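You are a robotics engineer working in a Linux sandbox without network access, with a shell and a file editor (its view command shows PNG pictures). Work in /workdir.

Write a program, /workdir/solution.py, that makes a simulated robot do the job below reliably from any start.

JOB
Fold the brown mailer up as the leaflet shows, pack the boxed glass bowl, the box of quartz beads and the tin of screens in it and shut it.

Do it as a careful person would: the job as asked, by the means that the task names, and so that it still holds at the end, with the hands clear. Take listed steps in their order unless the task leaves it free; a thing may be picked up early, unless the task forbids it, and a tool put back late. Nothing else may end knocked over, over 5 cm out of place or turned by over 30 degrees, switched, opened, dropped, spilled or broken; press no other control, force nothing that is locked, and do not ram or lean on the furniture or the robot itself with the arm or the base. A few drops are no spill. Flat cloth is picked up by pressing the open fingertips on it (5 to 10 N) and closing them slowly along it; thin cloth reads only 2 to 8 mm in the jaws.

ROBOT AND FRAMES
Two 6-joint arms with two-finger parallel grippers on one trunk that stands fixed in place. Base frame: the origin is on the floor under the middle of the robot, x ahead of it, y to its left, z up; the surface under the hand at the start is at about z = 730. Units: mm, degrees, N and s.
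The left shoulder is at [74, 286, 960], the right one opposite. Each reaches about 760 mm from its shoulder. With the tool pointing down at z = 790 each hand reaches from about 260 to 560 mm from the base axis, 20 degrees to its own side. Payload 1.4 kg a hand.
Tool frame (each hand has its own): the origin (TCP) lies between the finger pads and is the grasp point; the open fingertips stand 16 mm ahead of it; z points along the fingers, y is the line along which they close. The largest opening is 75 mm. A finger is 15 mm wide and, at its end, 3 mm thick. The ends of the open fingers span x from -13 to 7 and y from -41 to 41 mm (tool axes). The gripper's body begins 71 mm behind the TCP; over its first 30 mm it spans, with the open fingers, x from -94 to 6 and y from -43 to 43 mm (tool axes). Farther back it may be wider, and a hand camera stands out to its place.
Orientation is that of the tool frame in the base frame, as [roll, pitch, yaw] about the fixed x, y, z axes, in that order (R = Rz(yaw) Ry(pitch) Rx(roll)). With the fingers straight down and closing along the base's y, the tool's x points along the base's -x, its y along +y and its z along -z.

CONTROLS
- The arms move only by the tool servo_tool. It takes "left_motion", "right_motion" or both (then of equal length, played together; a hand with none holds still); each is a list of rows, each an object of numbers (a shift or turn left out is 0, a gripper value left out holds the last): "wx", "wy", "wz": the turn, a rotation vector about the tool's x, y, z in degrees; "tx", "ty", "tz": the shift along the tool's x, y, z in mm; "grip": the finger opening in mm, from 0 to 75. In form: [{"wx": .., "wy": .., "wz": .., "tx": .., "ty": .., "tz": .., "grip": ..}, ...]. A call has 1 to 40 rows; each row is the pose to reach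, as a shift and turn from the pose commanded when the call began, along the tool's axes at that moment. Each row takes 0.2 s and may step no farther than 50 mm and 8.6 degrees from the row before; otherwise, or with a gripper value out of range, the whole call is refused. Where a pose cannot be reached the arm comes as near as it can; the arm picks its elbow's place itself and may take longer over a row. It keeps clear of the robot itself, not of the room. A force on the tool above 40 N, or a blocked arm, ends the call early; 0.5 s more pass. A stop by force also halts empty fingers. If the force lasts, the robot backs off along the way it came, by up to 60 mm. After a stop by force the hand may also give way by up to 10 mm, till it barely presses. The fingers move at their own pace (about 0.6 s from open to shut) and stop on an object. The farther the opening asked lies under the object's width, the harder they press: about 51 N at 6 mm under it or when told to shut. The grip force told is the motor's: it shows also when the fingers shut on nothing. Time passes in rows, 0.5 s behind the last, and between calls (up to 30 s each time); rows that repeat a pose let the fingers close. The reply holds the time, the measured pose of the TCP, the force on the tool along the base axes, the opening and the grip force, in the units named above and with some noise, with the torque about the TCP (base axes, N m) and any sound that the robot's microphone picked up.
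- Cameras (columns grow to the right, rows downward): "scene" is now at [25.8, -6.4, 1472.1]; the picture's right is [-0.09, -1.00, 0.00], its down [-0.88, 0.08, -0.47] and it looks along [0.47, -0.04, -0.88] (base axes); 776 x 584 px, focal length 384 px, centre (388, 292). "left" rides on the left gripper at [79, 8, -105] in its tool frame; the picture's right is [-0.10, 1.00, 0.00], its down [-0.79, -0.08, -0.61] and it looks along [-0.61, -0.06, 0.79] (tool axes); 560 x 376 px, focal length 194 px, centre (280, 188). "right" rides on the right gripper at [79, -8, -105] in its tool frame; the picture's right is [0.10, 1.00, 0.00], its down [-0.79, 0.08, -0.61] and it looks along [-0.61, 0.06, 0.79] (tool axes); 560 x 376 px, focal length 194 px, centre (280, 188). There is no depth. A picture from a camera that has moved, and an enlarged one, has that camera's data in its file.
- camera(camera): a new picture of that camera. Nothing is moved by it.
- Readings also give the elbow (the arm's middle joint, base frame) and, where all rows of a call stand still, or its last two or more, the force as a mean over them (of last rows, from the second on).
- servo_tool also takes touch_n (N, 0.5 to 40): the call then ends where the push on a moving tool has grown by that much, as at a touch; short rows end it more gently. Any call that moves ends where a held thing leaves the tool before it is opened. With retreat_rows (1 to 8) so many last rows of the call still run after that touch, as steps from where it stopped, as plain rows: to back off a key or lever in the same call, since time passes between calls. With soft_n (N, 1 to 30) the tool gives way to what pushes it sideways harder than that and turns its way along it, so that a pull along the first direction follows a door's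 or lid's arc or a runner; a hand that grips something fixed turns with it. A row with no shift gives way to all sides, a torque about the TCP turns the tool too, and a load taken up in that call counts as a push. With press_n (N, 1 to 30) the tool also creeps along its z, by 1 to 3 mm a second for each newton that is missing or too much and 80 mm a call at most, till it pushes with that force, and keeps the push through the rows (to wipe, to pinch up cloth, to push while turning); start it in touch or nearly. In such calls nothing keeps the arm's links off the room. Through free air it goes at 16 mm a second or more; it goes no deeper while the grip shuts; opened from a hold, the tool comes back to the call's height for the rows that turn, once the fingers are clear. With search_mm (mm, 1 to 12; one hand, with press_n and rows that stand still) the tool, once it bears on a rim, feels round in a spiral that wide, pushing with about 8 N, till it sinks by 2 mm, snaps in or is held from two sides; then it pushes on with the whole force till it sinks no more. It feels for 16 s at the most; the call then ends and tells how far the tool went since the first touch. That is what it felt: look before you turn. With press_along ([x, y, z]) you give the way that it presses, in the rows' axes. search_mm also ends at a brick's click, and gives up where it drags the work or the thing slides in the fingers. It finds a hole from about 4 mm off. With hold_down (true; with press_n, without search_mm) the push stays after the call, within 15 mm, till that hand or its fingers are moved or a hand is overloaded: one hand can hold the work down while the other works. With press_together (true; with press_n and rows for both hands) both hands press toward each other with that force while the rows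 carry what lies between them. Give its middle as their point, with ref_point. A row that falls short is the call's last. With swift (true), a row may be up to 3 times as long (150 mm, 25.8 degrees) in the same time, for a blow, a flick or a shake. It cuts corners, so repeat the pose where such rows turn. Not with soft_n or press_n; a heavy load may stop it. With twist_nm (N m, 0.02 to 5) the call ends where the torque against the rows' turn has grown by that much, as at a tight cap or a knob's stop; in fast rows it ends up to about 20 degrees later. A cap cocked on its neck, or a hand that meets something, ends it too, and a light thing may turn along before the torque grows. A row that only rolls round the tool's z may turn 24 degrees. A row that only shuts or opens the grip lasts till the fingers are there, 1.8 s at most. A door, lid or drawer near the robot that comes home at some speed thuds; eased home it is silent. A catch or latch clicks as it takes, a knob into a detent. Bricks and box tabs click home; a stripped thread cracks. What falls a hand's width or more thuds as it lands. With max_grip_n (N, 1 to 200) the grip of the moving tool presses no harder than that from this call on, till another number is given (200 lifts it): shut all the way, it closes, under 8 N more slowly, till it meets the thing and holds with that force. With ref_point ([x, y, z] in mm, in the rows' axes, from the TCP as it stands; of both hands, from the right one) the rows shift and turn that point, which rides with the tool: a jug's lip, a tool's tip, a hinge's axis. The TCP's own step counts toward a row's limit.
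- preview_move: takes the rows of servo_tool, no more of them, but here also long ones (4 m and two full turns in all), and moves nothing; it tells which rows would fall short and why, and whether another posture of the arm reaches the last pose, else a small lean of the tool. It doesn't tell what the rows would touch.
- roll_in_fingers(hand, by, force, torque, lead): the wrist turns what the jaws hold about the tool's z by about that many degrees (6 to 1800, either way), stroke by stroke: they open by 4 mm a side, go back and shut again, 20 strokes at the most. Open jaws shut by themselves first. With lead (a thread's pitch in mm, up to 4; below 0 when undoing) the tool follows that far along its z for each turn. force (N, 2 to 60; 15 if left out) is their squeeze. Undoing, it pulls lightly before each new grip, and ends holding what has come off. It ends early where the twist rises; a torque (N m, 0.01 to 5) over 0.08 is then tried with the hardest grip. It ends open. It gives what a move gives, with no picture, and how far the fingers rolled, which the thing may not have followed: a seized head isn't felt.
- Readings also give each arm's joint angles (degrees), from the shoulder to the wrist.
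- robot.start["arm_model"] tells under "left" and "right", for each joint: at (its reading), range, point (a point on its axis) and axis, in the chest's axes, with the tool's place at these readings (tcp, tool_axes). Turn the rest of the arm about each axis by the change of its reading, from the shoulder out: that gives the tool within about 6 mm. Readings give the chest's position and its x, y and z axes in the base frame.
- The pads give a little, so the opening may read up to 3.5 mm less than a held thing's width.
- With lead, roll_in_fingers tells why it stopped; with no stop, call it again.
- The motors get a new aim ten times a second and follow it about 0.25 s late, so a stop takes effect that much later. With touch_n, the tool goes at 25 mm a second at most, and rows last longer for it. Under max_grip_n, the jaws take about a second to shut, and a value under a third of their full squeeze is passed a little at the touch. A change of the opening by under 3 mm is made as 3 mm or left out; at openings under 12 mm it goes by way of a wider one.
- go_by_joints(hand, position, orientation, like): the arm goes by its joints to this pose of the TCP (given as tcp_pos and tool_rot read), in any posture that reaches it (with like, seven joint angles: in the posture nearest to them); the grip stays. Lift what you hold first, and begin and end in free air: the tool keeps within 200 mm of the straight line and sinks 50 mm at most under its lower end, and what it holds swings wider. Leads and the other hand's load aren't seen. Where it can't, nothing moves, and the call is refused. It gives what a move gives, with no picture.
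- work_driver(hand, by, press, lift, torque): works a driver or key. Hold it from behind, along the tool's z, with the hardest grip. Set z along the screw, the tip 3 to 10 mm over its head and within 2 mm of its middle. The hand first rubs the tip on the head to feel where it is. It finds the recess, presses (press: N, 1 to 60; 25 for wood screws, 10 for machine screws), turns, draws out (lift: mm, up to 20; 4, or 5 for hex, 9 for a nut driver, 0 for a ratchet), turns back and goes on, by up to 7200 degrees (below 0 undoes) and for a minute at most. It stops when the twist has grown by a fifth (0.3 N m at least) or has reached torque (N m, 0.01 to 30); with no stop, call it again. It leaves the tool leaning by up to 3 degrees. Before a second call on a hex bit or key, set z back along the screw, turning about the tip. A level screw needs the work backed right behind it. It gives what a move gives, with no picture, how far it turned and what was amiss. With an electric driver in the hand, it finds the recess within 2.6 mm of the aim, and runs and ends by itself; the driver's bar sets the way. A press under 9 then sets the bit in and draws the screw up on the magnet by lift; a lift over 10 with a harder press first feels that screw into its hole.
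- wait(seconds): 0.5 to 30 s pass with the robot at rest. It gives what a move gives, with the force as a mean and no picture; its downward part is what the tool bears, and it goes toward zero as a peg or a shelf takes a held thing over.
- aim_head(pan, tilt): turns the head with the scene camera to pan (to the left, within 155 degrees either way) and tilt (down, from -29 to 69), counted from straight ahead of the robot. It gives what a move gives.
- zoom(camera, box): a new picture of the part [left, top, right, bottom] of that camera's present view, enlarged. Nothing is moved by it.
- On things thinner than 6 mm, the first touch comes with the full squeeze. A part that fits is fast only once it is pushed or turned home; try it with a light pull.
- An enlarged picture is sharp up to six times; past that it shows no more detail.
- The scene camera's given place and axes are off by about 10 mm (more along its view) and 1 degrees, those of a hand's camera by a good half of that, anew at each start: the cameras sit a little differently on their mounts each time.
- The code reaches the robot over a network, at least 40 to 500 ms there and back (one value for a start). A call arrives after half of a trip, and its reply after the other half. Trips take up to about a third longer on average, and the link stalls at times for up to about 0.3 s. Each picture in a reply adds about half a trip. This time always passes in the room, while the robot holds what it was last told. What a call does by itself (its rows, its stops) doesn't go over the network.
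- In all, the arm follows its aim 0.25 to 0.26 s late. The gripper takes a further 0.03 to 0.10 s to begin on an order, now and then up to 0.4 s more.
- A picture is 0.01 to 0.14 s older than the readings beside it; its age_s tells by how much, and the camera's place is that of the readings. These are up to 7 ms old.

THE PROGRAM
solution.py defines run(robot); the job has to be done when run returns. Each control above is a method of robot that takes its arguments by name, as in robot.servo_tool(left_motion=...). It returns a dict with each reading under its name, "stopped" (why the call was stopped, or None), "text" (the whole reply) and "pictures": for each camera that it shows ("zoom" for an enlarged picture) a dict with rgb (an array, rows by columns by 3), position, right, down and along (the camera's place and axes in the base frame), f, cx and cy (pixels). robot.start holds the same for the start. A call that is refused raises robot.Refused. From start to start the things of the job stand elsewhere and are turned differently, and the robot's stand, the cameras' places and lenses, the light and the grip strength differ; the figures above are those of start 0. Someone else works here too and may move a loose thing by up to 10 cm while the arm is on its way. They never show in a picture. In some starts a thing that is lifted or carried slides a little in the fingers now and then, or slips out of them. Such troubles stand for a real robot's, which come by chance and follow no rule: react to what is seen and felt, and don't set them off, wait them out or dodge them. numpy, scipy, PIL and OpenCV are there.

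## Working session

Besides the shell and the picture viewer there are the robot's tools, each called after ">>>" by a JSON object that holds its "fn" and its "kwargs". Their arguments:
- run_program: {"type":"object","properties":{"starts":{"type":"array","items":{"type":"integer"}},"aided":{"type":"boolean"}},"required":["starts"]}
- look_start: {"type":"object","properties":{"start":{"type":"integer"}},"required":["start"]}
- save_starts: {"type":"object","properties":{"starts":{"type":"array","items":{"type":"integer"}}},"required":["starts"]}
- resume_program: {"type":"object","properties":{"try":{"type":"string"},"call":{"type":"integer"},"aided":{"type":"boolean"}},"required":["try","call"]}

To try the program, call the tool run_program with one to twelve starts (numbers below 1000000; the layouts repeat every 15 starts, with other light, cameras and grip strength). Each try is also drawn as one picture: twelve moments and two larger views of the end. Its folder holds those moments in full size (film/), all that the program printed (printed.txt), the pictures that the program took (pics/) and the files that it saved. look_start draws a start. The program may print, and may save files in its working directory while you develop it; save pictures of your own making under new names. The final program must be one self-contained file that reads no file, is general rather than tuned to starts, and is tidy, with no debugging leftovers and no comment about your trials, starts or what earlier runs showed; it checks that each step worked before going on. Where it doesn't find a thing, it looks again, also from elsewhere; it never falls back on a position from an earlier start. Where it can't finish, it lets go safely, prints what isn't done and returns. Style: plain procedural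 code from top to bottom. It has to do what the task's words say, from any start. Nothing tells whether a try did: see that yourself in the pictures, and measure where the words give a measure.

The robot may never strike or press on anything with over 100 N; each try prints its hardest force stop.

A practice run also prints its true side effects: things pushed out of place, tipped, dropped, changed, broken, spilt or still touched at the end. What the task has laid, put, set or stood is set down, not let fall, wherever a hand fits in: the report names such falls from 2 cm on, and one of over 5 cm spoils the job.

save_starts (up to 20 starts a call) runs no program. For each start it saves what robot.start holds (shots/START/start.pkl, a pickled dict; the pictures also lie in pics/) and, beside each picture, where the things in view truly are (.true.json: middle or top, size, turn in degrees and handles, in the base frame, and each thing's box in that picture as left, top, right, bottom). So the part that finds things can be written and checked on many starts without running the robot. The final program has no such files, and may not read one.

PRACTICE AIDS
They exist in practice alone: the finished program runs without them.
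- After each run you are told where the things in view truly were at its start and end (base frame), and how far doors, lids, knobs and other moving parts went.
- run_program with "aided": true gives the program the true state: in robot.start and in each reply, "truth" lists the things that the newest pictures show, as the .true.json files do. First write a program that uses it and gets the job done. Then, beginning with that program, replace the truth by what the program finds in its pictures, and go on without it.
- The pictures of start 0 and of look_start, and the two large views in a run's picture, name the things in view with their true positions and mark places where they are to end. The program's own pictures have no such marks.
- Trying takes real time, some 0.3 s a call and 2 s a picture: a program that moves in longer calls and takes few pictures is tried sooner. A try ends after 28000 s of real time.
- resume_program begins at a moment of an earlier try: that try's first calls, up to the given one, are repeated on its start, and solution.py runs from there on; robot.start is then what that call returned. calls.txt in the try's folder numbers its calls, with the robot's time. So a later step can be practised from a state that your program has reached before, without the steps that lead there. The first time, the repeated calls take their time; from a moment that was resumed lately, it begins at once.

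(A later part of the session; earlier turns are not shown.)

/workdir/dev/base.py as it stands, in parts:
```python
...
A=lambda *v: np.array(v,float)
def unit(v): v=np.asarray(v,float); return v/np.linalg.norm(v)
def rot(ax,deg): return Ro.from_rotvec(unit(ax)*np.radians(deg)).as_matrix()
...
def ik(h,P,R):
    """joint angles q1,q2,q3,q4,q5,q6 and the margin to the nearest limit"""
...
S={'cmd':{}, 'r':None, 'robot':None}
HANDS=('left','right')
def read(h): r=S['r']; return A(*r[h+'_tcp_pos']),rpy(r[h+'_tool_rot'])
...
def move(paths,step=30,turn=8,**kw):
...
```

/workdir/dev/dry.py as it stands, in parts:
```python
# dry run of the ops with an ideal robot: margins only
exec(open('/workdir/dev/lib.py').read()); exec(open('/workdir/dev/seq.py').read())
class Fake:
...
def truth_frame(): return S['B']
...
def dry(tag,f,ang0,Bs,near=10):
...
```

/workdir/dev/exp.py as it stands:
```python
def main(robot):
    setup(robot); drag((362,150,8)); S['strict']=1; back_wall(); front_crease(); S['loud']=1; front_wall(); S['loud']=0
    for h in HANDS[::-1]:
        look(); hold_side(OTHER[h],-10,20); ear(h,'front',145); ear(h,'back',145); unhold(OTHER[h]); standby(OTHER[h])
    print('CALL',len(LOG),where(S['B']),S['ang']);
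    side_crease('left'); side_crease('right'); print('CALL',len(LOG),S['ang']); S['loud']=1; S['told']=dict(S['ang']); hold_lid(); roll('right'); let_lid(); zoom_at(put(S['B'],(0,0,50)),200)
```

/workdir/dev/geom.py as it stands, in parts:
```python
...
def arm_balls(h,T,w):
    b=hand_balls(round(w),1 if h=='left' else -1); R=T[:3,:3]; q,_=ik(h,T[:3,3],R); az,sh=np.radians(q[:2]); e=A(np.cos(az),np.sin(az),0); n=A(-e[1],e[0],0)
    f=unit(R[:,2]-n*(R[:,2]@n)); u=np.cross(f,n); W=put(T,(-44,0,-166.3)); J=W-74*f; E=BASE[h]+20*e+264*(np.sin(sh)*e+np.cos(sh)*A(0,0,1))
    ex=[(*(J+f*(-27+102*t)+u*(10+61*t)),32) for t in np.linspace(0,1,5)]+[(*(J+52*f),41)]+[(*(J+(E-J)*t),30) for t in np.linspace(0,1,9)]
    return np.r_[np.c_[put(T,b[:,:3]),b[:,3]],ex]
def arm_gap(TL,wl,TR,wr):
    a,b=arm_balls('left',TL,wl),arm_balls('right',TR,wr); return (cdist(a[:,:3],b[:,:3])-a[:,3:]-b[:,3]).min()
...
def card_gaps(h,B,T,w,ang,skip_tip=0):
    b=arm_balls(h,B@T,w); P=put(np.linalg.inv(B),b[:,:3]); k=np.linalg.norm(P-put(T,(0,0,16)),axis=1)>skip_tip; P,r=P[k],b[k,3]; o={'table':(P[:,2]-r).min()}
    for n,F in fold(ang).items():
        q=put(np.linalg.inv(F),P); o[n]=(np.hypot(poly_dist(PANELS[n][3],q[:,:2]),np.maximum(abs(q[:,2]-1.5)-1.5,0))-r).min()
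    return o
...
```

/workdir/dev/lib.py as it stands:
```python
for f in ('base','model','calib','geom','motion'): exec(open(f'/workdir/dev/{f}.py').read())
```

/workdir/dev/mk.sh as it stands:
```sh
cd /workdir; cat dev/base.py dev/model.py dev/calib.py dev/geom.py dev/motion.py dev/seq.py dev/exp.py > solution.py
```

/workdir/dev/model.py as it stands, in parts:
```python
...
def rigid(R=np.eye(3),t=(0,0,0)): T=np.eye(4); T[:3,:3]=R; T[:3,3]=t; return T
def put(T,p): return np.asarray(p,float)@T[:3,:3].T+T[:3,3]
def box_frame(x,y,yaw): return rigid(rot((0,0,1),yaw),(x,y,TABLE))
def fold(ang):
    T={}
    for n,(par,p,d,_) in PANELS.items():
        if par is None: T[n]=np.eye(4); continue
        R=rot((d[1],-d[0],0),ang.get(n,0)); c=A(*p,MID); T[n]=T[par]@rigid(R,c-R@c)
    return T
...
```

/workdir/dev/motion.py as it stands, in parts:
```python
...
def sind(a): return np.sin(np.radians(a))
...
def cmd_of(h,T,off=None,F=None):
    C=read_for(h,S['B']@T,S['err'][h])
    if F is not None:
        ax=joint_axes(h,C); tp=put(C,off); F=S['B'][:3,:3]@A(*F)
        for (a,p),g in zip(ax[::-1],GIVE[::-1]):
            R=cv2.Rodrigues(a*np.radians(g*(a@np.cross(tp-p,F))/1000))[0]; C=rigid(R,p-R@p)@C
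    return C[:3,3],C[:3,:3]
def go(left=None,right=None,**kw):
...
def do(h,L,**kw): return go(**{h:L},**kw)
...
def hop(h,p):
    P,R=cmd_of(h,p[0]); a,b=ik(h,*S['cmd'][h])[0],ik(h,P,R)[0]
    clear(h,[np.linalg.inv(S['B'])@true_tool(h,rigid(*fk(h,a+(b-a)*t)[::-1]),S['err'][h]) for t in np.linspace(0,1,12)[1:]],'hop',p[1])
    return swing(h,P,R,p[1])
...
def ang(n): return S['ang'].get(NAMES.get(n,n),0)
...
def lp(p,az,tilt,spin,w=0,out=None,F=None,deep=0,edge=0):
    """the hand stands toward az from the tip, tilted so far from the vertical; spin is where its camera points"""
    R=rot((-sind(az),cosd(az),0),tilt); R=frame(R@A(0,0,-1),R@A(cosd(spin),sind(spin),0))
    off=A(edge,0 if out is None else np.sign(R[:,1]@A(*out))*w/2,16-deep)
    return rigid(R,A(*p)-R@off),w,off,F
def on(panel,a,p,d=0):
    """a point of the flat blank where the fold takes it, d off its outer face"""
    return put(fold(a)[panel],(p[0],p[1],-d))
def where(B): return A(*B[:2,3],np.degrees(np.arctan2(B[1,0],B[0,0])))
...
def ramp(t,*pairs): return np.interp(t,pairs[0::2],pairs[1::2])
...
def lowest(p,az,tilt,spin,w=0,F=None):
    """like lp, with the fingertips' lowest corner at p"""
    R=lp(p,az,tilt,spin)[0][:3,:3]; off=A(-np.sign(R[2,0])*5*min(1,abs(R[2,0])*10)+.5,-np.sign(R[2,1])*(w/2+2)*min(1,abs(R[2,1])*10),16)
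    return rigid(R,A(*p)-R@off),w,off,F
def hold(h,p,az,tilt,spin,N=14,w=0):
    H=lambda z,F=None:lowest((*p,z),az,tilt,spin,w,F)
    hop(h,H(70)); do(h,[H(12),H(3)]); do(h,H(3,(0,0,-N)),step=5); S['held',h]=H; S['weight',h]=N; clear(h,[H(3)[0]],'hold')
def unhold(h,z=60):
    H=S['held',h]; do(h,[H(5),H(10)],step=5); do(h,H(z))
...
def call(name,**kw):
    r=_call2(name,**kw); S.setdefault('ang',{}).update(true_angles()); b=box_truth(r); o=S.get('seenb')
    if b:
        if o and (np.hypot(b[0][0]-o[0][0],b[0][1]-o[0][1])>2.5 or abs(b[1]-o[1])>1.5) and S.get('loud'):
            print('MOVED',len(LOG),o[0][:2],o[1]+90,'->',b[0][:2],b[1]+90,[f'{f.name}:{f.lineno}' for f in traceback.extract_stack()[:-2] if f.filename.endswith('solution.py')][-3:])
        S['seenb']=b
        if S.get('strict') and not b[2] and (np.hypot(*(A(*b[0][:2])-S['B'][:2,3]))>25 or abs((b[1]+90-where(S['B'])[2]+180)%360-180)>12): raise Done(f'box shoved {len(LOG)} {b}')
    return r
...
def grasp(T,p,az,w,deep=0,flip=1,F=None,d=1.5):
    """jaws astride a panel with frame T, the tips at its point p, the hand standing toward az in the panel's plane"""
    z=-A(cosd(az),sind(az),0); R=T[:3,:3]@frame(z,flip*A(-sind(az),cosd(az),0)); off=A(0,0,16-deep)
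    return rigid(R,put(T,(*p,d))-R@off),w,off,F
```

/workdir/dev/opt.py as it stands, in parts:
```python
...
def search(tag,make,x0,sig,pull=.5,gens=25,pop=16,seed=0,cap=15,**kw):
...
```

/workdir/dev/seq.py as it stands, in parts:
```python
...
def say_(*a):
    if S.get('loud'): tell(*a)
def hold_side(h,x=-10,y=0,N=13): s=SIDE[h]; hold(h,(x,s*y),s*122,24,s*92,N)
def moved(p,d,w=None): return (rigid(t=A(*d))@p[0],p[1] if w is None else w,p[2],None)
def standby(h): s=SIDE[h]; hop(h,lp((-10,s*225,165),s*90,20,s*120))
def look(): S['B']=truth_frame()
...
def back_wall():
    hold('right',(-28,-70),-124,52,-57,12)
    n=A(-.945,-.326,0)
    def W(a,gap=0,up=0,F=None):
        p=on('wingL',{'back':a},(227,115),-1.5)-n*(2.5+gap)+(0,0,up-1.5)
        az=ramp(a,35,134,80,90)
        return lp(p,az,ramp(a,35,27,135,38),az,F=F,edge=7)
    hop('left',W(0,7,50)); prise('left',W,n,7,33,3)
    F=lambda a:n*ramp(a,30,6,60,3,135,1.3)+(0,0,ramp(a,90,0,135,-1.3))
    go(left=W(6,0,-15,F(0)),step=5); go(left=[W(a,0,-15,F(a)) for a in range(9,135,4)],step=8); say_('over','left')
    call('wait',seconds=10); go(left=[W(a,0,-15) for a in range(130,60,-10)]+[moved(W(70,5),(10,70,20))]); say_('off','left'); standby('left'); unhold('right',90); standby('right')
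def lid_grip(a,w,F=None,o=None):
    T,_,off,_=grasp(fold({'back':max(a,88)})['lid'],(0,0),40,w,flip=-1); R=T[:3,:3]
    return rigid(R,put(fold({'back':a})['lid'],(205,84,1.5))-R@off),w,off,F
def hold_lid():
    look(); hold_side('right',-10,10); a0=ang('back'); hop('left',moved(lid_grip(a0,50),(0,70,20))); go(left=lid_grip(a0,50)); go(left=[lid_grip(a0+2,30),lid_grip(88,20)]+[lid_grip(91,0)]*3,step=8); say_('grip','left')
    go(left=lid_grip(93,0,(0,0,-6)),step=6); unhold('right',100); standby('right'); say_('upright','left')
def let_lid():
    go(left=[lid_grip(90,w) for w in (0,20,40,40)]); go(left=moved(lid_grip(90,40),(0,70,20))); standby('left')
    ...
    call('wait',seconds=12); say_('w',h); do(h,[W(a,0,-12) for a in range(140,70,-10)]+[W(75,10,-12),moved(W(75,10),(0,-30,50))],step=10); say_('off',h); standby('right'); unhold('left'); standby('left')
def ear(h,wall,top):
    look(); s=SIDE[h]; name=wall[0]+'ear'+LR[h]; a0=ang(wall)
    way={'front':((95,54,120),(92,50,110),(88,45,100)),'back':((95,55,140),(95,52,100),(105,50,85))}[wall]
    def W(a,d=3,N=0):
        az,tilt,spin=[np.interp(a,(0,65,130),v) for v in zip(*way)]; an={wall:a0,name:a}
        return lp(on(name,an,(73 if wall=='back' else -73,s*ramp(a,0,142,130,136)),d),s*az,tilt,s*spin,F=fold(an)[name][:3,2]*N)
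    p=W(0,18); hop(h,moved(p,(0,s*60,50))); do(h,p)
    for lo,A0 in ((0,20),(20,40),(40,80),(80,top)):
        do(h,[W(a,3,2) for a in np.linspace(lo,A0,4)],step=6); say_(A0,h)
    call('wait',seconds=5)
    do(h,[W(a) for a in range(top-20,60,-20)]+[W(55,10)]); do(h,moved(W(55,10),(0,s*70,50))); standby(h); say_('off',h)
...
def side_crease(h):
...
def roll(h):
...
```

>>> {"fn": "run_program", "kwargs": {"starts": [0], "aided": true}}

```text
start 0: the program ran to its end; ended at 160 s after 51 calls; force stops 0; side effects: spares mailer is still touched; spares mailer front is still touched; picture: runs/062_start0/film.png
truly, at the start (base frame, mm): brown mailer middle [441.0, 68.0, 731.0], turned -83.0 degrees; boxed glass bowl middle [322.0, -175.0, 742.0], turned 13.0 degrees; brown mailer inside top [445.0, 68.0, 733.0], turned -83.0 degrees; box of quartz beads middle [299.0, -296.0, 739.0], turned -43.0 degrees; tin of screens middle [421.0, -313.0, 739.0], turned -63.0 degrees; brown mailer front wall middle [349.0, 57.0, 731.0], turned to 0.0 degrees (shut 90.0, open 0.0); brown mailer right front ear middle [364.0, -65.0, 731.0], turned to -0.0 degrees (shut 90.0, open 0.0); brown mailer left front ear middle [336.0, 178.0, 731.0], turned to -0.0 degrees (shut 90.0, open 0.0); brown mailer right inner wall middle [464.0, -130.0, 731.0], turned to 0.0 degrees (shut 90.0, open 0.0); brown mailer right wall top middle [460.0, -96.0, 731.0], turned to 0.0 degrees (shut 90.0, open 0.0); brown mailer right outer wall middle [456.0, -62.0, 731.0], turned to 0.0 degrees (shut 90.0, open 0.0); brown mailer left outer wall middle [426.0, 197.0, 731.0], turned to 0.0 degrees (shut 90.0, open 0.0); brown mailer left wall top middle [422.0, 231.0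, 731.0], turned to 0.0 degrees (shut 90.0, open 0.0); mailer leaflet middle [649.0, -285.0, 863.0], turned -90.0 degrees; brown mailer back wall middle [534.0, 78.0, 731.0], turned to -0.0 degrees (shut 90.0, open 0.0); brown mailer left inner wall middle [418.0, 265.0, 731.0], turned to 0.0 degrees (shut 90.0, open 0.0)
truly, at the end (base frame, mm): brown mailer middle [406.0, 164.0, 731.0], turned -70.0 degrees; boxed glass bowl middle [322.0, -175.0, 742.0], turned 13.0 degrees; brown mailer inside top [409.0, 165.0, 733.0], turned -70.0 degrees; box of quartz beads middle [299.0, -296.0, 739.0], turned -43.0 degrees; tin of screens middle [421.0, -313.0, 739.0], turned -63.0 degrees; brown mailer right front ear middle [367.0, 20.0, 751.0], turned to 0.2 degrees (shut 90.0, open 0.0); brown mailer front wall middle [325.0, 135.0, 752.0], turned to 40.4 degrees (shut 90.0, open 0.0); brown mailer back wall middle [475.0, 189.0, 761.0], turned to 68.1 degrees (shut 90.0, open 0.0); brown mailer right outer wall middle [449.0, 42.0, 731.0], turned to -0.0 degrees (shut 90.0, open 0.0); brown mailer left outer wall middle [362.0, 286.0, 731.0], turned to 0.2 degrees (shut 90.0, open 0.0); brown mailer right back ear middle [515.0, 73.0, 760.0], turned to 0.2 degrees (shut 90.0, open 0.0); brown mailer left front ear middle [285.0, 251.0, 751.0], turned to 0.0 degrees (shut 90.0, open 0.0); brown mailer lid middle [507.0, 200.0, 845.0], turned to 0.0 degrees (shut 90.0, open 0.0); brown mailer left back ear middle [433.0, 304.0, 759.0], turned to 0.0 degrees (shut 90.0, open 0.0); brown mailer right wall top middle [461.0, 9.0, 731.0], turned to 0.2 degrees (shut 90.0, open 0.0); brown mailer left wall top middle [350.0, 319.0, 732.0], turned to 0.2 degrees (shut 90.0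, open 0.0)
truly, parts that move: brown mailer front wall turns from 90 (shut) to 0 (open) degrees: 0 at the start, 0 to 59.8 on the way, 40.4 at the end; brown mailer right front ear turns from 90 (shut) to 0 (open) degrees: -0 at the start, -0 to 0.2 on the way, 0.2 at the end; brown mailer left front ear turns from 90 (shut) to 0 (open) degrees: -0 at the start, -0 to 0.1 on the way, 0 at the end; brown mailer right inner wall turns from 90 (shut) to 0 (open) degrees: 0 at the start, 0 to 0 on the way, -0 at the end; brown mailer right wall top turns from 90 (shut) to 0 (open) degrees: 0 at the start, 0 to 0.3 on the way, 0.2 at the end; brown mailer right outer wall turns from 90 (shut) to 0 (open) degrees: 0 at the start, 0 to 2.1 on the way, -0 at the end; brown mailer left outer wall turns from 90 (shut) to 0 (open) degrees: 0 at the start, -0.1 to 1.9 on the way, 0.2 at the end; brown mailer left wall top turns from 90 (shut) to 0 (open) degrees: 0 at the start, 0 to 0.6 on the way, 0.2 at the end
(362, 150, 8) [365.  144.3   7.7]
2.0
hold l [ 8. -5.  1.] F [ 1. -0. 16.] front=16 back=74 box[376, 150, 731],8,0 
MOVED 47 [376, 150] 8 -> [382, 152] 10 ['front_wall:472', 'do:320', 'go:315']
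16.4 r [-110.  -65.   13.] F [-9. -4.  2.] front=19 back=72 box[382, 152, 731],10,0 
30 r [-105.  -66.   23.] F [-4. -1. -2.] front=28 box[383, 152, 731],11,0 
60 r [-87. -67.  46.] F [-6. -3. -3.] front=51 box[385, 152, 732],12,0 
90 r [-77. -68.  50.] F [-5.  2.  5.] front=60 box[386, 153, 731],12,0 
MOVED 51 [386, 153] 12 -> [405, 164] 19 ['front_wall:474', 'do:320', 'go:315']
gave up box shoved 51 ([405, 164, 732], -71, 0)
```

```bash
cd /workdir; cat > /tmp/d.py <<'E'
exec(open('/workdir/dev/opt.py').read())
def G(a,b,o,p,az,w,flip):
    c=A(-61.5,0,1.5); R=rot((0,-1,0),a); M=rigid(R,c-R@c)
    g=grasp(M@fold({'back':o})['lid'],p,az,w,flip=flip); R=g[0][:3,:3]; return rigid(R,put(M@fold({'back':b})['lid'],(*p,1.5))-R@g[2]),w,g[2],None
for b in [(385,140,0),(405,130,0),(425,120,0),(435,130,5)]:
  for az in (25,40,55):
    for flip in (1,-1):
        o=[]
        for a in (0,30,40,50,60):
            T=box_frame(*b)@G(a,76,ramp(a,0,88,38,72,60,62),(200,95),az,3,flip)[0]; q,m=ik('left',T[:3,3],T[:3,:3]); c=arm_balls('left',T,3)
            o.append(f"{a}:{m:.0f}/{(np.hypot(np.maximum(c[:,0]-150,0),np.maximum(c[:,2]-893,0))-c[:,3]).min():.0f}")
        print(b,az,flip,*o)
E
python3 /tmp/d.py
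cat > /tmp/d2.py <<'E'
exec(open('/workdir/dev/dry.py').read())
Bs=[(400,130,0),(420,110,0),(435,110,0),(420,150,0),(420,70,0)]
A0={'back':70,'front':85}
A1={'back':70,'front':85,'fearL':85,'fearR':85,'bearL':85,'bearR':85,'outerL':16}
def ears(h): hold_side(OTHER[h],-10,20); ear(h,'front',145); ear(h,'back',145)
for h in HANDS: dry('ears'+h,lambda:ears(h),A0,Bs); dry('sc'+h,lambda:side_crease(h),{**A1,'outerL':0},Bs)
dry(f'roll',lambda:(hold_lid(),roll('right'),let_lid()),{**A1,'outerR':16},Bs)
E
python3 /tmp/d2.py
```

```text
(385, 140, 0) 25 1 0:22/261 30:34/205 40:35/172 50:36/138 60:27/104
(385, 140, 0) 25 -1 0:23/255 30:39/199 40:41/165 50:36/130 60:27/93
(385, 140, 0) 40 1 0:21/259 30:23/202 40:22/169 50:21/134 60:19/99
(385, 140, 0) 40 -1 0:22/245 30:39/198 40:42/164 50:39/129 60:30/93
(385, 140, 0) 55 1 0:14/250 30:8/199 40:4/166 50:-2/131 60:-11/94
(385, 140, 0) 55 -1 0:16/229 30:31/198 40:31/164 50:30/129 60:29/93
(405, 130, 0) 25 1 0:19/253 30:35/223 40:37/188 50:38/152 60:29/116
(405, 130, 0) 25 -1 0:21/248 30:36/218 40:38/183 50:39/147 60:28/110
(405, 130, 0) 40 1 0:19/252 30:26/220 40:26/186 50:25/150 60:24/113
(405, 130, 0) 40 -1 0:20/239 30:40/217 40:44/183 50:41/147 60:31/110
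(405, 130, 0) 55 1 0:14/244 30:12/218 40:10/183 50:6/147 60:-0/110
(405, 130, 0) 55 -1 0:15/224 30:32/217 40:31/183 50:29/147 60:28/110
(425, 120, 0) 25 1 0:16/244 30:37/240 40:38/205 50:40/168 60:31/130
(425, 120, 0) 25 -1 0:18/241 30:34/237 40:35/202 50:36/165 60:30/127
(425, 120, 0) 40 1 0:16/244 30:28/239 40:28/203 50:28/166 60:29/128
(425, 120, 0) 40 -1 0:17/232 30:41/237 40:44/202 50:43/165 60:33/127
(425, 120, 0) 55 1 0:12/237 30:16/237 40:15/202 50:12/165 60:8/127
(425, 120, 0) 55 -1 0:13/218 30:32/237 40:30/202 50:29/165 60:27/127
(435, 130, 5) 25 1 0:18/247 30:41/239 40:43/204 50:42/167 60:31/129
(435, 130, 5) 25 -1 0:21/244 30:30/229 40:30/194 50:30/158 60:28/120
(435, 130, 5) 40 1 0:20/248 30:33/236 40:34/200 50:35/164 60:28/125
(435, 130, 5) 40 -1 0:22/237 30:38/229 40:39/195 50:40/159 60:29/122
(435, 130, 5) 55 1 0:19/242 30:23/232 40:22/197 50:21/161 60:20/123
(435, 130, 5) 55 -1 0:20/224 30:32/231 40:30/196 50:29/160 60:27/123
earsleft  (400, 130, 0)  l:q4=10@13  gap=4@8
earsleft  (420, 110, 0)  gap=4@8
earsleft  (435, 110, 0)  l:q4=6@13  gap=4@8
earsleft  (420, 150, 0)  l:q4=-3@13  gap=4@8
earsleft  (420, 70, 0)  gap=3@8
scleft  (400, 130, 0)  r:reach=-1@8
scleft  (420, 110, 0)  r:reach=1@8
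scleft  (435, 110, 0)  r:reach=-3@8
scleft  (420, 150, 0)  r:reach=-14@8
scleft  (420, 70, 0)
earsright  (400, 130, 0)  gap=-1@8
earsright  (420, 110, 0)  gap=-1@8
earsright  (435, 110, 0)  gap=-1@8
earsright  (420, 150, 0)  gap=-2@8
earsright  (420, 70, 0)  gap=0@8
scright  (400, 130, 0)
scright  (420, 110, 0)
scright  (435, 110, 0)
scright  (420, 150, 0)
scright  (420, 70, 0)
roll  (400, 130, 0)  l:q4=4@3
roll  (420, 110, 0)  l:q4=2@3
roll  (435, 110, 0)  l:q4=-5@3
roll  (420, 150, 0)  l:q4=-9@3  r:reach=8@27
roll  (420, 70, 0)  l:q4=10@3
```

```bash
cd /workdir; cat > /tmp/d.py <<'E'
exec(open('/workdir/dev/opt.py').read())
import sys
def tipped(a,b):
    c=A(-61.5,0,1.5); R=rot((0,-1,0),a); return rigid(R,c-R@c)
# card frames with tipping: emulate by checking in the tipped frame
def gaps(h,B,T,a,an):
    M=tipped(a,0); return {k:v for k,v in card_gaps(h,B@M,np.linalg.inv(M)@T,0,{**an,'front':a},22).items() if k not in('table','front','fearR')}
for b in [(385,120,0),(430,100,0)]:
  B=box_frame(*b)
  for az,t,sp in ((-115,42,-100),(-115,48,-100),(-125,45,-110),(-110,50,-120),(-120,45,-130)):
    H=lowest((-73,-10,3),az,t,sp)[0]; G=B@H; c=arm_balls('right',G,0); o=[f"m{ik('right',G[:3,3],G[:3,:3])[1]:.0f} body{(np.hypot(np.maximum(c[:,0]-150,0),np.maximum(c[:,2]-893,0))-c[:,3]).min():.0f}"]
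    for a,bk in ((40,72),(50,68),(58,68)):
        g=gaps('right',B,H,a,{'back':bk}); k=min(g,key=g.get); L=B@tipped(a,0)@grasp(fold({'back':bk})['lid'],(205,84),40,3,flip=-1)[0]
        o.append(f'{a}:{k}={g[k]:.0f} gap{arm_gap(L,3,G,0):.0f}')
    print(b,az,t,sp,*o)
Bs=[(385,120,0),(430,100,0)]
def mk2(x,y,az,t,sp,Y,az2,t2,sp2):
    H=lowest((x,y,3),az,t,sp)
    return [({'back':77,'front':a},{'left':H,'right':lp(on('front',{'front':a},(-111,Y),1.5) if a>80 else on('front',{'front':a},(-124,Y),0)+(-12,0,-20),az2,t2,sp2,edge=7)}) for a in (28,60,120,135,148)]
search('fh',mk2,(8,-14,119,27,129,-58,-120,38,-85),(3,4,10,5,20,4,4,4,15),Bs=Bs,free=('l:base','l:table','r:front'),gens=20,pull=3)
E
python3 /tmp/d.py
```

```text
(385, 120, 0) -115 42 -100 m59 body70 40:base=21 gap102 50:lid=5 gap91 58:lid=-22 gap86
(385, 120, 0) -115 48 -100 m53 body60 40:base=21 gap123 50:lid=16 gap113 58:lid=-12 gap107
(385, 120, 0) -125 45 -110 m57 body52 40:base=23 gap112 50:base=21 gap98 58:lid=-5 gap87
(385, 120, 0) -110 50 -120 m53 body78 40:lid=19 gap129 50:lid=-5 gap124 58:lid=-31 gap118
(385, 120, 0) -120 45 -130 m56 body57 40:base=21 gap113 50:lid=2 gap104 58:lid=-25 gap100
(430, 100, 0) -115 42 -100 m62 body113 40:base=21 gap103 50:lid=1 gap93 58:lid=-26 gap89
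(430, 100, 0) -115 48 -100 m56 body99 40:base=21 gap123 50:lid=12 gap115 58:lid=-16 gap109
(430, 100, 0) -125 45 -110 m59 body95 40:base=23 gap112 50:lid=19 gap99 58:lid=-9 gap90
(430, 100, 0) -110 50 -120 m57 body116 40:lid=14 gap129 50:lid=-9 gap124 58:lid=-32 gap118
(430, 100, 0) -120 45 -130 m60 body102 40:base=21 gap114 50:lid=-2 gap106 58:lid=-29 gap104
fh [7, -9, 124, 28, 150, -63, -118, 34, -85] l:lid=5@0,0 gap=5@4,0 r:body=6@0,0 l:front=7@4,0 l:fearL=11@1,0
```

```bash
cd /workdir; python3 - <<'E'
s=open('dev/seq.py').read()
s=s.replace("standby('left'); unhold('right',90); standby('right')\ndef lid_grip","standby('left')\ndef lid_grip")
a=s.index("def lid_grip"); b=s.index('def ear(')
s=s[:a]+'''def tipped(axis,point,a): R=rot(axis,a); return rigid(R,A(*point)-R@A(*point))
def lid_grip(a,w,F=None,o=None,M=np.eye(4)):
    T,_,off,_=grasp(fold({'back':o or a})['lid'],(0,0),40,w,flip=-1); R=T[:3,:3]
    return M@rigid(R,put(fold({'back':a})['lid'],(205,84,1.5))-R@off),w,off,F
def take_lid(o):
    a0=ang('back'); o=max(o,a0); hop('left',moved(lid_grip(a0,50,o=o),(0,70,20))); go(left=lid_grip(a0,50,o=o))
    go(left=[lid_grip(a0,30,o=o),lid_grip(o-2,20,o=o)]+[lid_grip(o,0)]*3,step=8); say_('grip','left'); return o
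def hold_lid():
    look(); hold_side('right',-10,10); take_lid(88)
    go(left=lid_grip(93,0,(0,0,-6)),step=6); unhold('right',100); standby('right'); say_('upright','left')
def let_lid(a):
    go(left=[lid_grip(a,w,o=max(a,86)) for w in (0,20,45,45)]); go(left=moved(lid_grip(a,45,o=max(a,86)),(0,70,20))); standby('left')
def carry(goal,b0,b1):
    a=where(S['B']); path=[]
    for t in np.linspace(0,1,8)[1:]:
        S['B']=box_frame(*(a+(A(*goal)-a)*t)); T,w,off,F=lid_grip(b0+(b1-b0)*t,0,(0,0,-1.5)); path.append((*cmd_of('left',T,off,F),w))
    move({'left':path},step=10)
def front_crease(goal):
    look(); b=take_lid(76); unhold('right',90); standby('right'); carry(goal,b,84); say_('carried','left'); print(goal,where(truth_frame()))
    hold('right',(-73,-10),-125,45,-110,12)
    G=lambda a,F=None:lid_grip(ramp(a,0,84,40,70),0,F,M=tipped((0,-1,0),(-61.5,0,1.5),a))
    for lo,a in ((0,12),(12,25),(25,50)):
        go(left=[G(t,F=rot((0,-1,0),t)@A(-1,0,2.5)) for t in np.linspace(lo,a,5)[1:]],step=6); say_(a,'left')
    call('wait',seconds=8)
    go(left=[G(t) for t in (40,32,26)],step=8); unhold('right',15); do('right',moved(S['held','right'](15),(-30,-70,60))); go(left=[G(t) for t in (16,8,0)],step=8); let_lid(82); standby('right'); say_('off','left')
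def front_wall():
    look(); h='right'; n=A(1,0,0); a0=ang('front')
    def W(a,gap=0,up=0,F=None):
        lap=ramp(a,a0,min(20,63*sind(a0)-5),90,11)
        p=on('front',{'front':a},(-124.3,-62),0)-n*(2.5+gap)+(0,0,up-lap); q=on('front',{'front':a},(-111,-62),1.5+gap); k=ramp(a,90,0,120,1)
        return lp(p*(1-k)+q*k,-118,34,-85,F=F,edge=7)
    hop(h,W(a0,12,70)); look(); hold('left',(7,-9),124,28,150,13); say_('hold','left')
    F=lambda a:n*ramp(a,a0,3,45,4,90,4,130,3,146,4)+(0,0,ramp(a,a0,1.5,90,0,130,-4,146,-12))
    do(h,[W(a0,12,20),W(a0,12)]); do(h,W(a0,F=F(a0)),step=5); say_(a0,h)
    for lo,A0 in ((a0,45),(45,60),(60,90),(90,120),(120,132),(132,138),(138,143),(143,147)):
        do(h,[W(a,F=F(a)) for a in np.linspace(lo,A0,4)[1:]],step=4); say_(A0,h)
    call('wait',seconds=12); say_('w',h); do(h,[W(a) for a in range(140,70,-10)]+[W(75,10),moved(W(75,10),(0,-30,50))],step=10); say_('off',h); standby('right'); unhold('left'); standby('left')
'''+s[b:]
open('dev/seq.py','w').write(s)
s=open('dev/exp.py').read().replace("front_crease(); S['loud']=1;","S['loud']=1; front_crease((395,125,0));").replace('let_lid()','let_lid(90)')
open('dev/exp.py','w').write(s)
E
cat > /tmp/d.py <<'E'
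exec(open('/workdir/dev/dry.py').read())
Bs=[(364,145,8)]
def f(): hold('right',(-28,-70),-124,52,-57,12); front_crease((395,125,0))
dry('fc',f,{'back':74},Bs)
dry('fw',front_wall,{'back':74,'front':25},[(395,125,0),(430,100,0)])
E
python3 /tmp/d.py; sh dev/mk.sh
```

```text
fc  (364, 145, 8)  l:q4=4@3
fw  (395, 125, 0)  gap=7@13
fw  (430, 100, 0)  gap=8@13
```

>>> {"fn": "run_program", "kwargs": {"starts": [0], "aided": true}}

```text
start 0: the program ran to its end; ended at 314 s after 106 calls; force stops 1, the hardest at 40 N; side effects: spares mailer is still touched; picture: runs/063_start0/film.png
truly, at the start (base frame, mm): brown mailer middle [441.0, 68.0, 731.0], turned -83.0 degrees; boxed glass bowl middle [322.0, -175.0, 742.0], turned 13.0 degrees; brown mailer inside top [445.0, 68.0, 733.0], turned -83.0 degrees; box of quartz beads middle [299.0, -296.0, 739.0], turned -43.0 degrees; tin of screens middle [421.0, -313.0, 739.0], turned -63.0 degrees; brown mailer front wall middle [349.0, 57.0, 731.0], turned to 0.0 degrees (shut 90.0, open 0.0); brown mailer right front ear middle [364.0, -65.0, 731.0], turned to -0.0 degrees (shut 90.0, open 0.0); brown mailer left front ear middle [336.0, 178.0, 731.0], turned to -0.0 degrees (shut 90.0, open 0.0); brown mailer right inner wall middle [464.0, -130.0, 731.0], turned to 0.0 degrees (shut 90.0, open 0.0); brown mailer right wall top middle [460.0, -96.0, 731.0], turned to 0.0 degrees (shut 90.0, open 0.0); brown mailer right outer wall middle [456.0, -62.0, 731.0], turned to 0.0 degrees (shut 90.0, open 0.0); brown mailer left outer wall middle [426.0, 197.0, 731.0], turned to 0.0 degrees (shut 90.0, open 0.0); brown mailer left wall top middle [422.0, 231.0, 731.0], turned to 0.0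 degrees (shut 90.0, open 0.0); mailer leaflet middle [649.0, -285.0, 863.0], turned -90.0 degrees; brown mailer back wall middle [534.0, 78.0, 731.0], turned to -0.0 degrees (shut 90.0, open 0.0); brown mailer left inner wall middle [418.0, 265.0, 731.0], turned to 0.0 degrees (shut 90.0, open 0.0)
truly, at the end (base frame, mm): brown mailer middle [400.0, 125.0, 731.0], turned -88.0 degrees; boxed glass bowl middle [361.0, -178.0, 742.0], turned -5.0 degrees; brown mailer inside top [404.0, 125.0, 733.0], turned -88.0 degrees; box of quartz beads middle [299.0, -296.0, 739.0], turned -43.0 degrees; tin of screens middle [421.0, -313.0, 739.0], turned -63.0 degrees; brown mailer left back ear middle [469.0, 250.0, 759.0], turned to 1.3 degrees (shut 90.0, open 0.0); brown mailer front wall middle [332.0, 123.0, 762.0], turned to 78.6 degrees (shut 90.0, open 0.0); brown mailer right front ear middle [362.0, 28.0, 767.0], turned to 88.1 degrees (shut 90.0, open 0.0); brown mailer left wall top middle [394.0, 290.0, 732.0], turned to 0.4 degrees (shut 90.0, open 0.0); brown mailer left outer wall middle [395.0, 255.0, 732.0], turned to 0.0 degrees (shut 90.0, open 0.0); brown mailer left inner wall middle [393.0, 324.0, 732.0], turned to -0.0 degrees (shut 90.0, open 0.0); brown mailer back wall middle [474.0, 127.0, 761.0], turned to 66.3 degrees (shut 90.0, open 0.0); brown mailer right back ear middle [452.0, 28.0, 770.0], turned to 82.8 degrees (shut 90.0, open 0.0); brown mailer right outer wall middle [404.0, -5.0, 732.0], turned to 0.4 degrees (shut 90.0, open 0.0); brown mailer left lid wing middle [507.0, 239.0, 845.0], turned to 0.4 degrees (shut 90.0, open 0.0); brown mailer left front ear middle [356.0, 220.0, 767.0], turned to 87.1 degrees (shut 90.0, open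 0.0)
truly, parts that move: brown mailer front wall turns from 90 (shut) to 0 (open) degrees: 0 at the start, 0 to 143.3 on the way, 78.6 at the end; brown mailer right front ear turns from 90 (shut) to 0 (open) degrees: -0 at the start, -19.4 to 150.8 on the way, 88.1 at the end; brown mailer left front ear turns from 90 (shut) to 0 (open) degrees: -0 at the start, -19.4 to 148.7 on the way, 87.1 at the end; brown mailer right inner wall turns from 90 (shut) to 0 (open) degrees: 0 at the start, 0 to 0 on the way, -0 at the end; brown mailer right wall top turns from 90 (shut) to 0 (open) degrees: 0 at the start, 0 to 0.3 on the way, 0.2 at the end; brown mailer right outer wall turns from 90 (shut) to 0 (open) degrees: 0 at the start, 0 to 2 on the way, 0.4 at the end; brown mailer left outer wall turns from 90 (shut) to 0 (open) degrees: 0 at the start, -0.1 to 0.6 on the way, 0 at the end; brown mailer left wall top turns from 90 (shut) to 0 (open) degrees: 0 at the start, 0 to 0.7 on the way, 0.4 at the end
(362, 150, 8) [364.  144.8   7.6]
grip l [ 97.  85. 140.] F [5. 2. 0.] back=75 lid=2 box[361, 146, 731],10,0 
MOVED 29 [361, 146] 9 -> [386, 128] -2 ['main:521', 'front_crease:463', 'carry:461']
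carried l [ 74.  85. 143.] F [-7. -1.  0.] back=80 lid=3 box[386, 128, 732],-2,0 
(395, 125, 0) [385.8 128.7  -1.8]
12 l [ 52.  84. 169.] F [ 6.  1. -2.] front=11 wingL=2 lid=1 box[386, 127, 744],-2,11 
MOVED 34 [386, 127] -2 -> [382, 126] -3 ['main:521', 'front_crease:467', 'go:315']
25 l [ 22.  83. 193.] F [ 6.  2. -2.] front=24 outerR=2 back=77 box[382, 126, 757],-3,24 
MOVED 35 [382, 126] -3 -> [366, 128] -1 ['main:521', 'front_crease:467', 'go:315']
50 l [-57.  85. 217.] F [ 5.  4. -1.] front=46 back=74 lid=-1 box[366, 128, 778],-1,47 
MOVED 37 [365, 128] -1 -> [381, 127] -2 ['main:521', 'front_crease:469', 'go:315']
MOVED 41 [381, 126] -2 -> [393, 126] -1 ['main:521', 'front_crease:469', 'go:315']
off l [-12. 225. 164.] F [ 2.  2. -0.] front=25 back=76 lid=1 box[394, 127, 731],0,0 
hold l [ 8. -8.  1.] F [ 1. -0. 16.] back=74 box[395, 127, 731],0,0 
24.6 r [-116.  -60.   11.] F [-4. -5.  3.]  
45 r [-104.  -60.   31.] F [-3.  2. -1.] front=44  
60 r [-91. -62.  40.] F [-3. -1. -5.] front=56 outerR=0 box[396, 127, 731],1,0 
90 r [-63. -64.  55.] F [-5. -3. -1.] front=82 back=72 box[397, 126, 731],2,0 
120 r [-34. -63.  48.] F [-4. -5.  5.] front=115  
132 r [-25. -64.  41.] F [-4. -3.  4.] front=129  
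138 r [-20. -64.  36.] F [-3. -2.  8.] front=135 fearR=-2 fearL=-2  
143 r [-18. -65.  33.] F [-3.  1. 10.] front=139 fearR=-8 fearL=-8  
147 r [-16. -65.  30.] F [-3. -1. 12.] front=143 fearR=-16 fearL=-16  
w r [-16. -65.  30.] F [-2. -0. 11.] fearR=-19 fearL=-19  
off r [-93. -91.  98.] F [ 1.  4. -1.] front=85 fearR=-8 fearL=-8  
STOP stopped in row 3 (left hand): the force on the tool passed its limit at 40 N (th
gave up stop
```

```bash
cd /workdir; cat dev/lg.py; python3 dev/lg.py 100 106 | cut -c1-420
```

```text
import sys,pickle,glob
exec(open('/workdir/dev/lib.py').read())
d=sorted(glob.glob('/workdir/runs/*'))[-1] if len(sys.argv)<4 else glob.glob(f'/workdir/runs/{sys.argv[3]}*')[0]
L=pickle.load(open(d+'/log.pkl','rb'))
for i in range(int(sys.argv[1])-1,min(int(sys.argv[2]),len(L))):
    n,kw,r,cmd=L[i]; print(i+1,n[:5],[len(v) for k,v in kw.items() if k.endswith('motion')],*[f"{h[0]} {A(*r[h+'_tcp_pos'])} F{A(*r[h+'_ft_force']).round()} M{A(*r[h+'_torque'])}" for h in HANDS if h+'_tcp_pos' in r])
100 servo [10] l [353.4 200.4 759.4] F[ 3.  2. -1.] M[-0.  -0.1 -0. ] r [379.  106.5 749.6] F[-2. -2. 17.] M[-0.1 -0.   0. ]
101 wait [] l [353.1 200.3 759.5] F[ 2.  2. -2.] M[-0.1  0.  -0. ] r [379.  106.5 749.6] F[-2. -2. 18.] M[-0.1 -0.  -0. ]
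102 servo [5] l [360.7 268.6 760. ] F[ 2.  1. -3.] M[ 0. -0. -0.] r [379.1 106.5 749.6] F[-1. -1. 18.] M[0. 0. 0.]
103 servo [3] l [359.9 335.2 810.2] F[ 0. -0. -3.] M[-0.  -0.1  0.1] r [379.1 106.5 749.6] F[-2. -2. 18.] M[-0. -0. -0.]
104 servo [5] l [382.1 354.4 909.6] F[ 4.  1. -0.] M[-0.  0.  0.] r [379.1 106.5 749.6] F[-2. -2. 18.] M[-0.1 -0.  -0. ]
105 servo [7] l [477.  339.5 795. ] F[-6. -4.  1.] M[ 0.1 -0.  -0. ] r [379.1 106.5 749.6] F[-2. -2. 18.] M[-0.  -0.1 -0.1]
106 servo [3] l [475.5 287.1 749.9] F[-4. -3.  3.] M[-0.1  0.1  0. ] r [381.4 107.7 752.8] F[-1. -2.  5.] M[ 0.  0. -0.]
```

View /workdir/runs/063_start0/film.png

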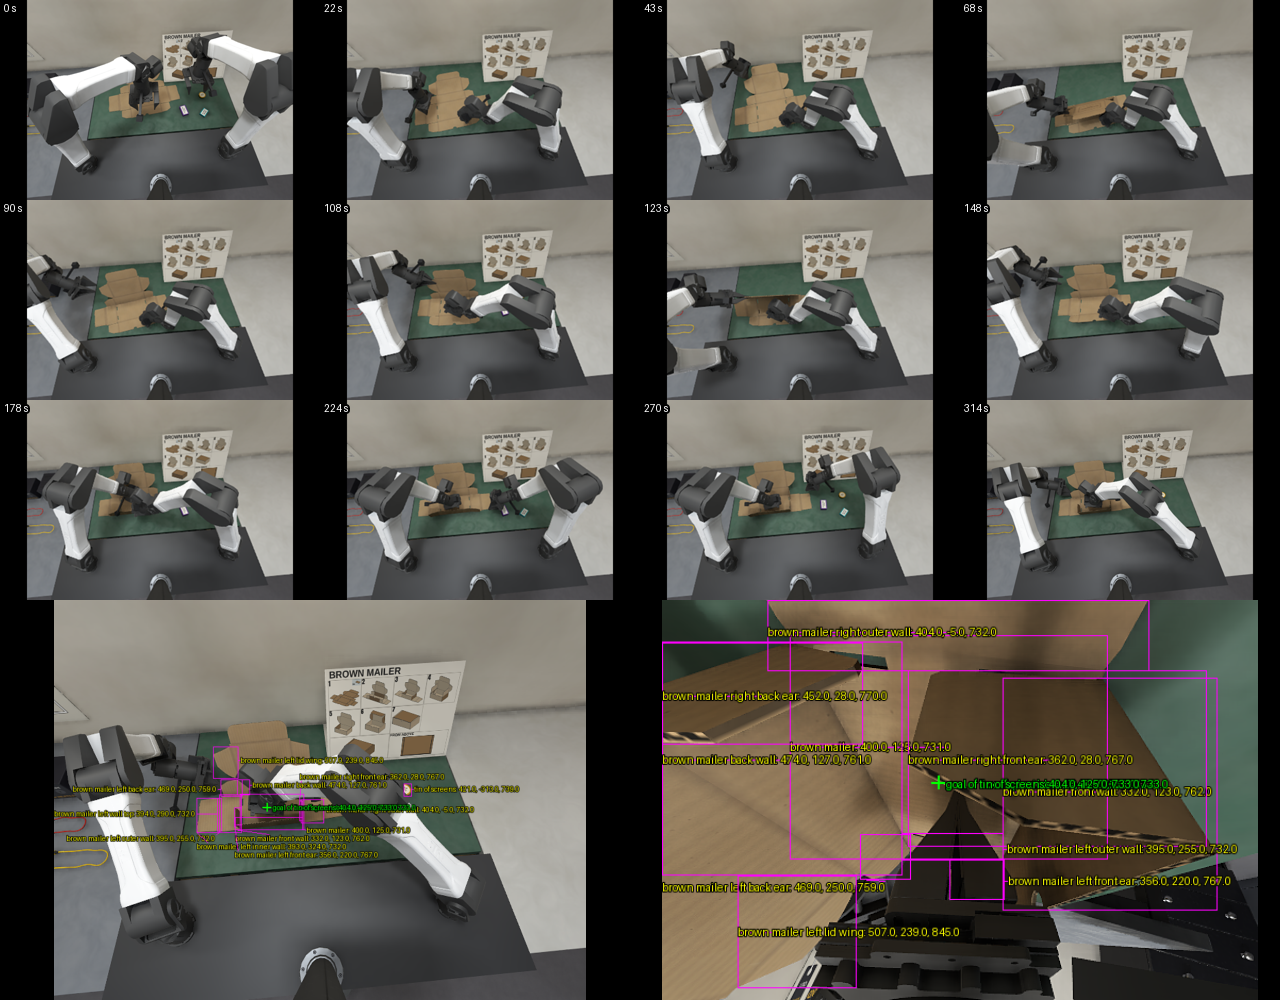

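```bash
cd /workdir; python3 - <<'E'
s=open('dev/seq.py').read()
s=s.replace("""        return lp(on(name,an,(73 if wall=='back' else -73,s*ramp(a,0,142,130,136)),d),s*az,tilt,s*spin,F=fold(an)[name][:3,2]*N)""",
"""        n=fold(an)[name][:3,2]; p=on(name,an,(75 if wall=='back' else -74,s*ramp(a,0,142,130,136)),3)-(d-3)*unit(n*(1,1,0))
        return lp(p,s*az,tilt,s*spin,F=n*N)""")
s=s.replace("say_('carried','left'); print(goal,where(truth_frame()))","say_('carried','left'); look()")
s=s.replace("(138,143),(143,147)):\n        do(h,[W(a,F","(138,143),(143,150)):\n        do(h,[W(a,F")
open('dev/seq.py','w').write(s)
s=open('dev/exp.py').read().replace("S['loud']=1; front_crease((395,125,0));","front_crease((400,120,0));")
open('dev/exp.py','w').write(s)
E
sh dev/mk.sh
```

```text
(no output)
```

>>> {"fn": "run_program", "kwargs": {"starts": [0], "aided": true}}

```text
start 0: the program ran to its end; ended at 505 s after 182 calls; force stops 0; side effects: none; picture: runs/064_start0/film.png
truly, at the start (base frame, mm): brown mailer middle [441.0, 68.0, 731.0], turned -83.0 degrees; boxed glass bowl middle [322.0, -175.0, 742.0], turned 13.0 degrees; brown mailer inside top [445.0, 68.0, 733.0], turned -83.0 degrees; box of quartz beads middle [299.0, -296.0, 739.0], turned -43.0 degrees; tin of screens middle [421.0, -313.0, 739.0], turned -63.0 degrees; brown mailer front wall middle [349.0, 57.0, 731.0], turned to 0.0 degrees (shut 90.0, open 0.0); brown mailer right front ear middle [364.0, -65.0, 731.0], turned to -0.0 degrees (shut 90.0, open 0.0); brown mailer left front ear middle [336.0, 178.0, 731.0], turned to -0.0 degrees (shut 90.0, open 0.0); brown mailer right inner wall middle [464.0, -130.0, 731.0], turned to 0.0 degrees (shut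 90.0, open 0.0); brown mailer right wall top middle [460.0, -96.0, 731.0], turned to 0.0 degrees (shut 90.0, open 0.0); brown mailer right outer wall middle [456.0, -62.0, 731.0], turned to 0.0 degrees (shut 90.0, open 0.0); brown mailer left outer wall middle [426.0, 197.0, 731.0], turned to 0.0 degrees (shut 90.0, open 0.0); brown mailer left wall top middle [422.0, 231.0, 731.0], turned to 0.0 degrees (shut 90.0, open 0.0); mailer leaflet middle [649.0, -285.0, 863.0], turned -90.0 degrees; brown mailer back wall middle [534.0, 78.0, 731.0], turned to -0.0 degrees (shut 90.0, open 0.0); brown mailer left inner wall middle [418.0, 265.0, 731.0], turned to 0.0 degrees (shut 90.0, open 0.0)
truly, at the end (base frame, mm): brown mailer middle [340.0, 117.0, 731.0], turned -86.0 degrees; boxed glass bowl middle [359.0, -171.0, 742.0], turned 11.0 degrees; brown mailer inside top [344.0, 117.0, 733.0], turned -86.0 degrees; box of quartz beads middle [299.0, -296.0, 739.0], turned -43.0 degrees; tin of screens middle [421.0, -313.0, 739.0], turned -63.0 degrees; brown mailer left lid wing middle [445.0, 235.0, 832.0], turned to -0.5 degrees (shut 90.0, open 0.0); brown mailer tuck flap middle [457.0, 125.0, 919.0], turned to -0.0 degrees (shut 90.0, open 0.0); brown mailer lid middle [453.0, 125.0, 832.0], turned to 47.8 degrees (shut 90.0, open 0.0); brown mailer left back ear middle [400.0, 219.0, 772.0], turned to 84.3 degrees (shut 90.0, open 0.0); brown mailer right inner wall middle [352.0, -43.0, 811.0], turned to 1.8 degrees (shut 90.0, open 0.0); brown mailer right wall top middle [351.0, -24.0, 783.0], turned to 5.1 degrees (shut 90.0, open 0.0); brown mailer back wall middle [426.0, 123.0, 752.0], turned to 39.6 degrees (shut 90.0, open 0.0); brown mailer right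 lid wing middle [461.0, 15.0, 832.0], turned to -1.0 degrees (shut 90.0, open 0.0); brown mailer left outer wall middle [331.0, 245.0, 740.0], turned to 15.1 degrees (shut 90.0, open 0.0); brown mailer left wall top middle [328.0, 279.0, 749.0], turned to 0.3 degrees (shut 90.0, open 0.0); brown mailer right outer wall middle [349.0, -2.0, 756.0], turned to 49.9 degrees (shut 90.0, open 0.0)
truly, parts that move: brown mailer front wall turns from 90 (shut) to 0 (open) degrees: 0 at the start, 0 to 140.7 on the way, 83.7 at the end; brown mailer right front ear turns from 90 (shut) to 0 (open) degrees: -0 at the start, -12.1 to 147.9 on the way, 88.5 at the end; brown mailer left front ear turns from 90 (shut) to 0 (open) degrees: -0 at the start, -12.1 to 148.7 on the way, 86.4 at the end; brown mailer right inner wall turns from 90 (shut) to 0 (open) degrees: 0 at the start, -0.1 to 13 on the way, 1.8 at the end; brown mailer right wall top turns from 90 (shut) to 0 (open) degrees: 0 at the start, -0.2 to 17 on the way, 5.1 at the end; brown mailer right outer wall turns from 90 (shut) to 0 (open) degrees: 0 at the start, -0.1 to 92.1 on the way, 49.9 at the end; brown mailer left outer wall turns from 90 (shut) to 0 (open) degrees: 0 at the start, -0.1 to 36 on the way, 15.1 at the end; brown mailer left wall top turns from 90 (shut) to 0 (open) degrees: 0 at the start, 0 to 0.7 on the way, 0.3 at the end
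 [5. 1. 0.] back=86 lid=2 box[385, 120, 731],2,0 
NEAR hop right 160 ['hold_lid', 'standby', 'hop'] tuck=-5@3/11
MOVED 161 [385, 120] 2 -> [388, 118] 4 ['standby:418', 'hop:343', 'swing:329']
upright l [ 57.  85. 141.] F [3. 0. 5.] outerR=15 back=90 box[388, 118, 732],4,0 
under r [ -11. -224.   19.] F [-4. -5.  3.] box[387, 119, 732],3,0 
MOVED 164 [387, 119] 3 -> [387, 123] 3 ['roll:513', 'do:320', 'go:315']
30 r [ -13. -205.   53.] F [ 1. -7.  1.] innerR=12 topR=12 outerR=18 lid=4 box[387, 123, 732],3,0 
60 r [ -10. -151.   83.] F [ 5. -3.  2.] topR=17 outerR=47 bearR=86 box[387, 123, 731],3,0 
86 r [ -10. -108.   97.] F [-4. -5.  0.] fearR=88 innerR=6 topR=10 outerR=78 bearR=89  
20 r [ -7. -86. 118.] F [ -5. -11.   4.] fearR=89 outerR=89 tuck=-2 box[388, 123, 732],4,0 
40 r [ -3. -85. 108.] F [ -4. -18.   7.] box[390, 124, 732],4,0 
MOVED 170 [390, 124] 4 -> [391, 129] 6 ['roll:516', 'do:320', 'go:315']
60 r [  6. -82.  98.] F [ -3. -23.  17.] topR=8 back=82 wingL=-2 lid=14 box[391, 129, 732],6,1 
MOVED 171 [391, 129] 6 -> [381, 136] 8 ['roll:516', 'do:320', 'go:315']
80 r [ 15. -73.  82.] F [  3. -17.  14.] topR=11 back=55 wingL=-6 lid=47 bearR=92 tuck=2 box[381, 136, 734],8,2 
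MOVED 172 [381, 136] 8 -> [352, 145] 9 ['roll:516', 'do:320', 'go:315']
100 r [ 10. -72.  63.] F [  3. -13.  11.] fearR=96 innerR=11 topR=15 outerR=91 back=34 wingL=-8 lid=72 tuck=5 box[352, 145, 746],9,10 
MOVED 173 [352, 145] 9 -> [340, 154] 9 ['roll:516', 'do:320', 'go:315']
120 r [  5. -75.  47.] F [ -3. -13.  11.] fearR=104 back=21 lid=87 tuck=2 box[340, 154, 755],9,14 
MOVED 175 [340, 154] 9 -> [333, 156] 7 ['roll:519', 'do:320', 'go:315']
140 r [ -1. -78.  38.] F [ 1. -7. 12.] innerR=8 back=18 wingL=-5 lid=89 box[333, 156, 757],7,15 
43.6
155 r [ -2. -80.  31.] F [ 2. -5. 13.] fearR=106 topR=13 back=13 lid=94 box[332, 158, 760],7,16 
31.4
170 r [ -0. -87.  27.] F [ 0. -2. 12.] fearR=92 innerR=4 topR=9 wingR=-2 box[331, 157, 762],7,17 
17.8
180 r [ -1. -92.  25.] F [ 3. -1. 11.] bearR=90 box[331, 157, 762],6,17 
9.6
MOVED 180 [331, 157] 6 -> [338, 129] 4 ['roll:520', 'do:320', 'go:315']
off r [ -19. -113.   94.] F [-1. -8. -4.] fearR=88 outerR=85 back=38 wingL=-1 lid=52 bearR=85 tuck=-0 box[338, 129, 736],4,3 
NEAR hop right 180 ['roll', 'standby', 'hop'] innerR=1@0/11
MOVED 181 [338, 129] 4 -> [335, 125] 2 ['standby:418', 'hop:343', 'swing:329']
MOVED 182 [335, 125] 2 -> [340, 117] 4 ['main:526', 'let_lid:456', 'go:315']
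gave up box shoved 182 ([340, 117, 731], -86, 0)
```

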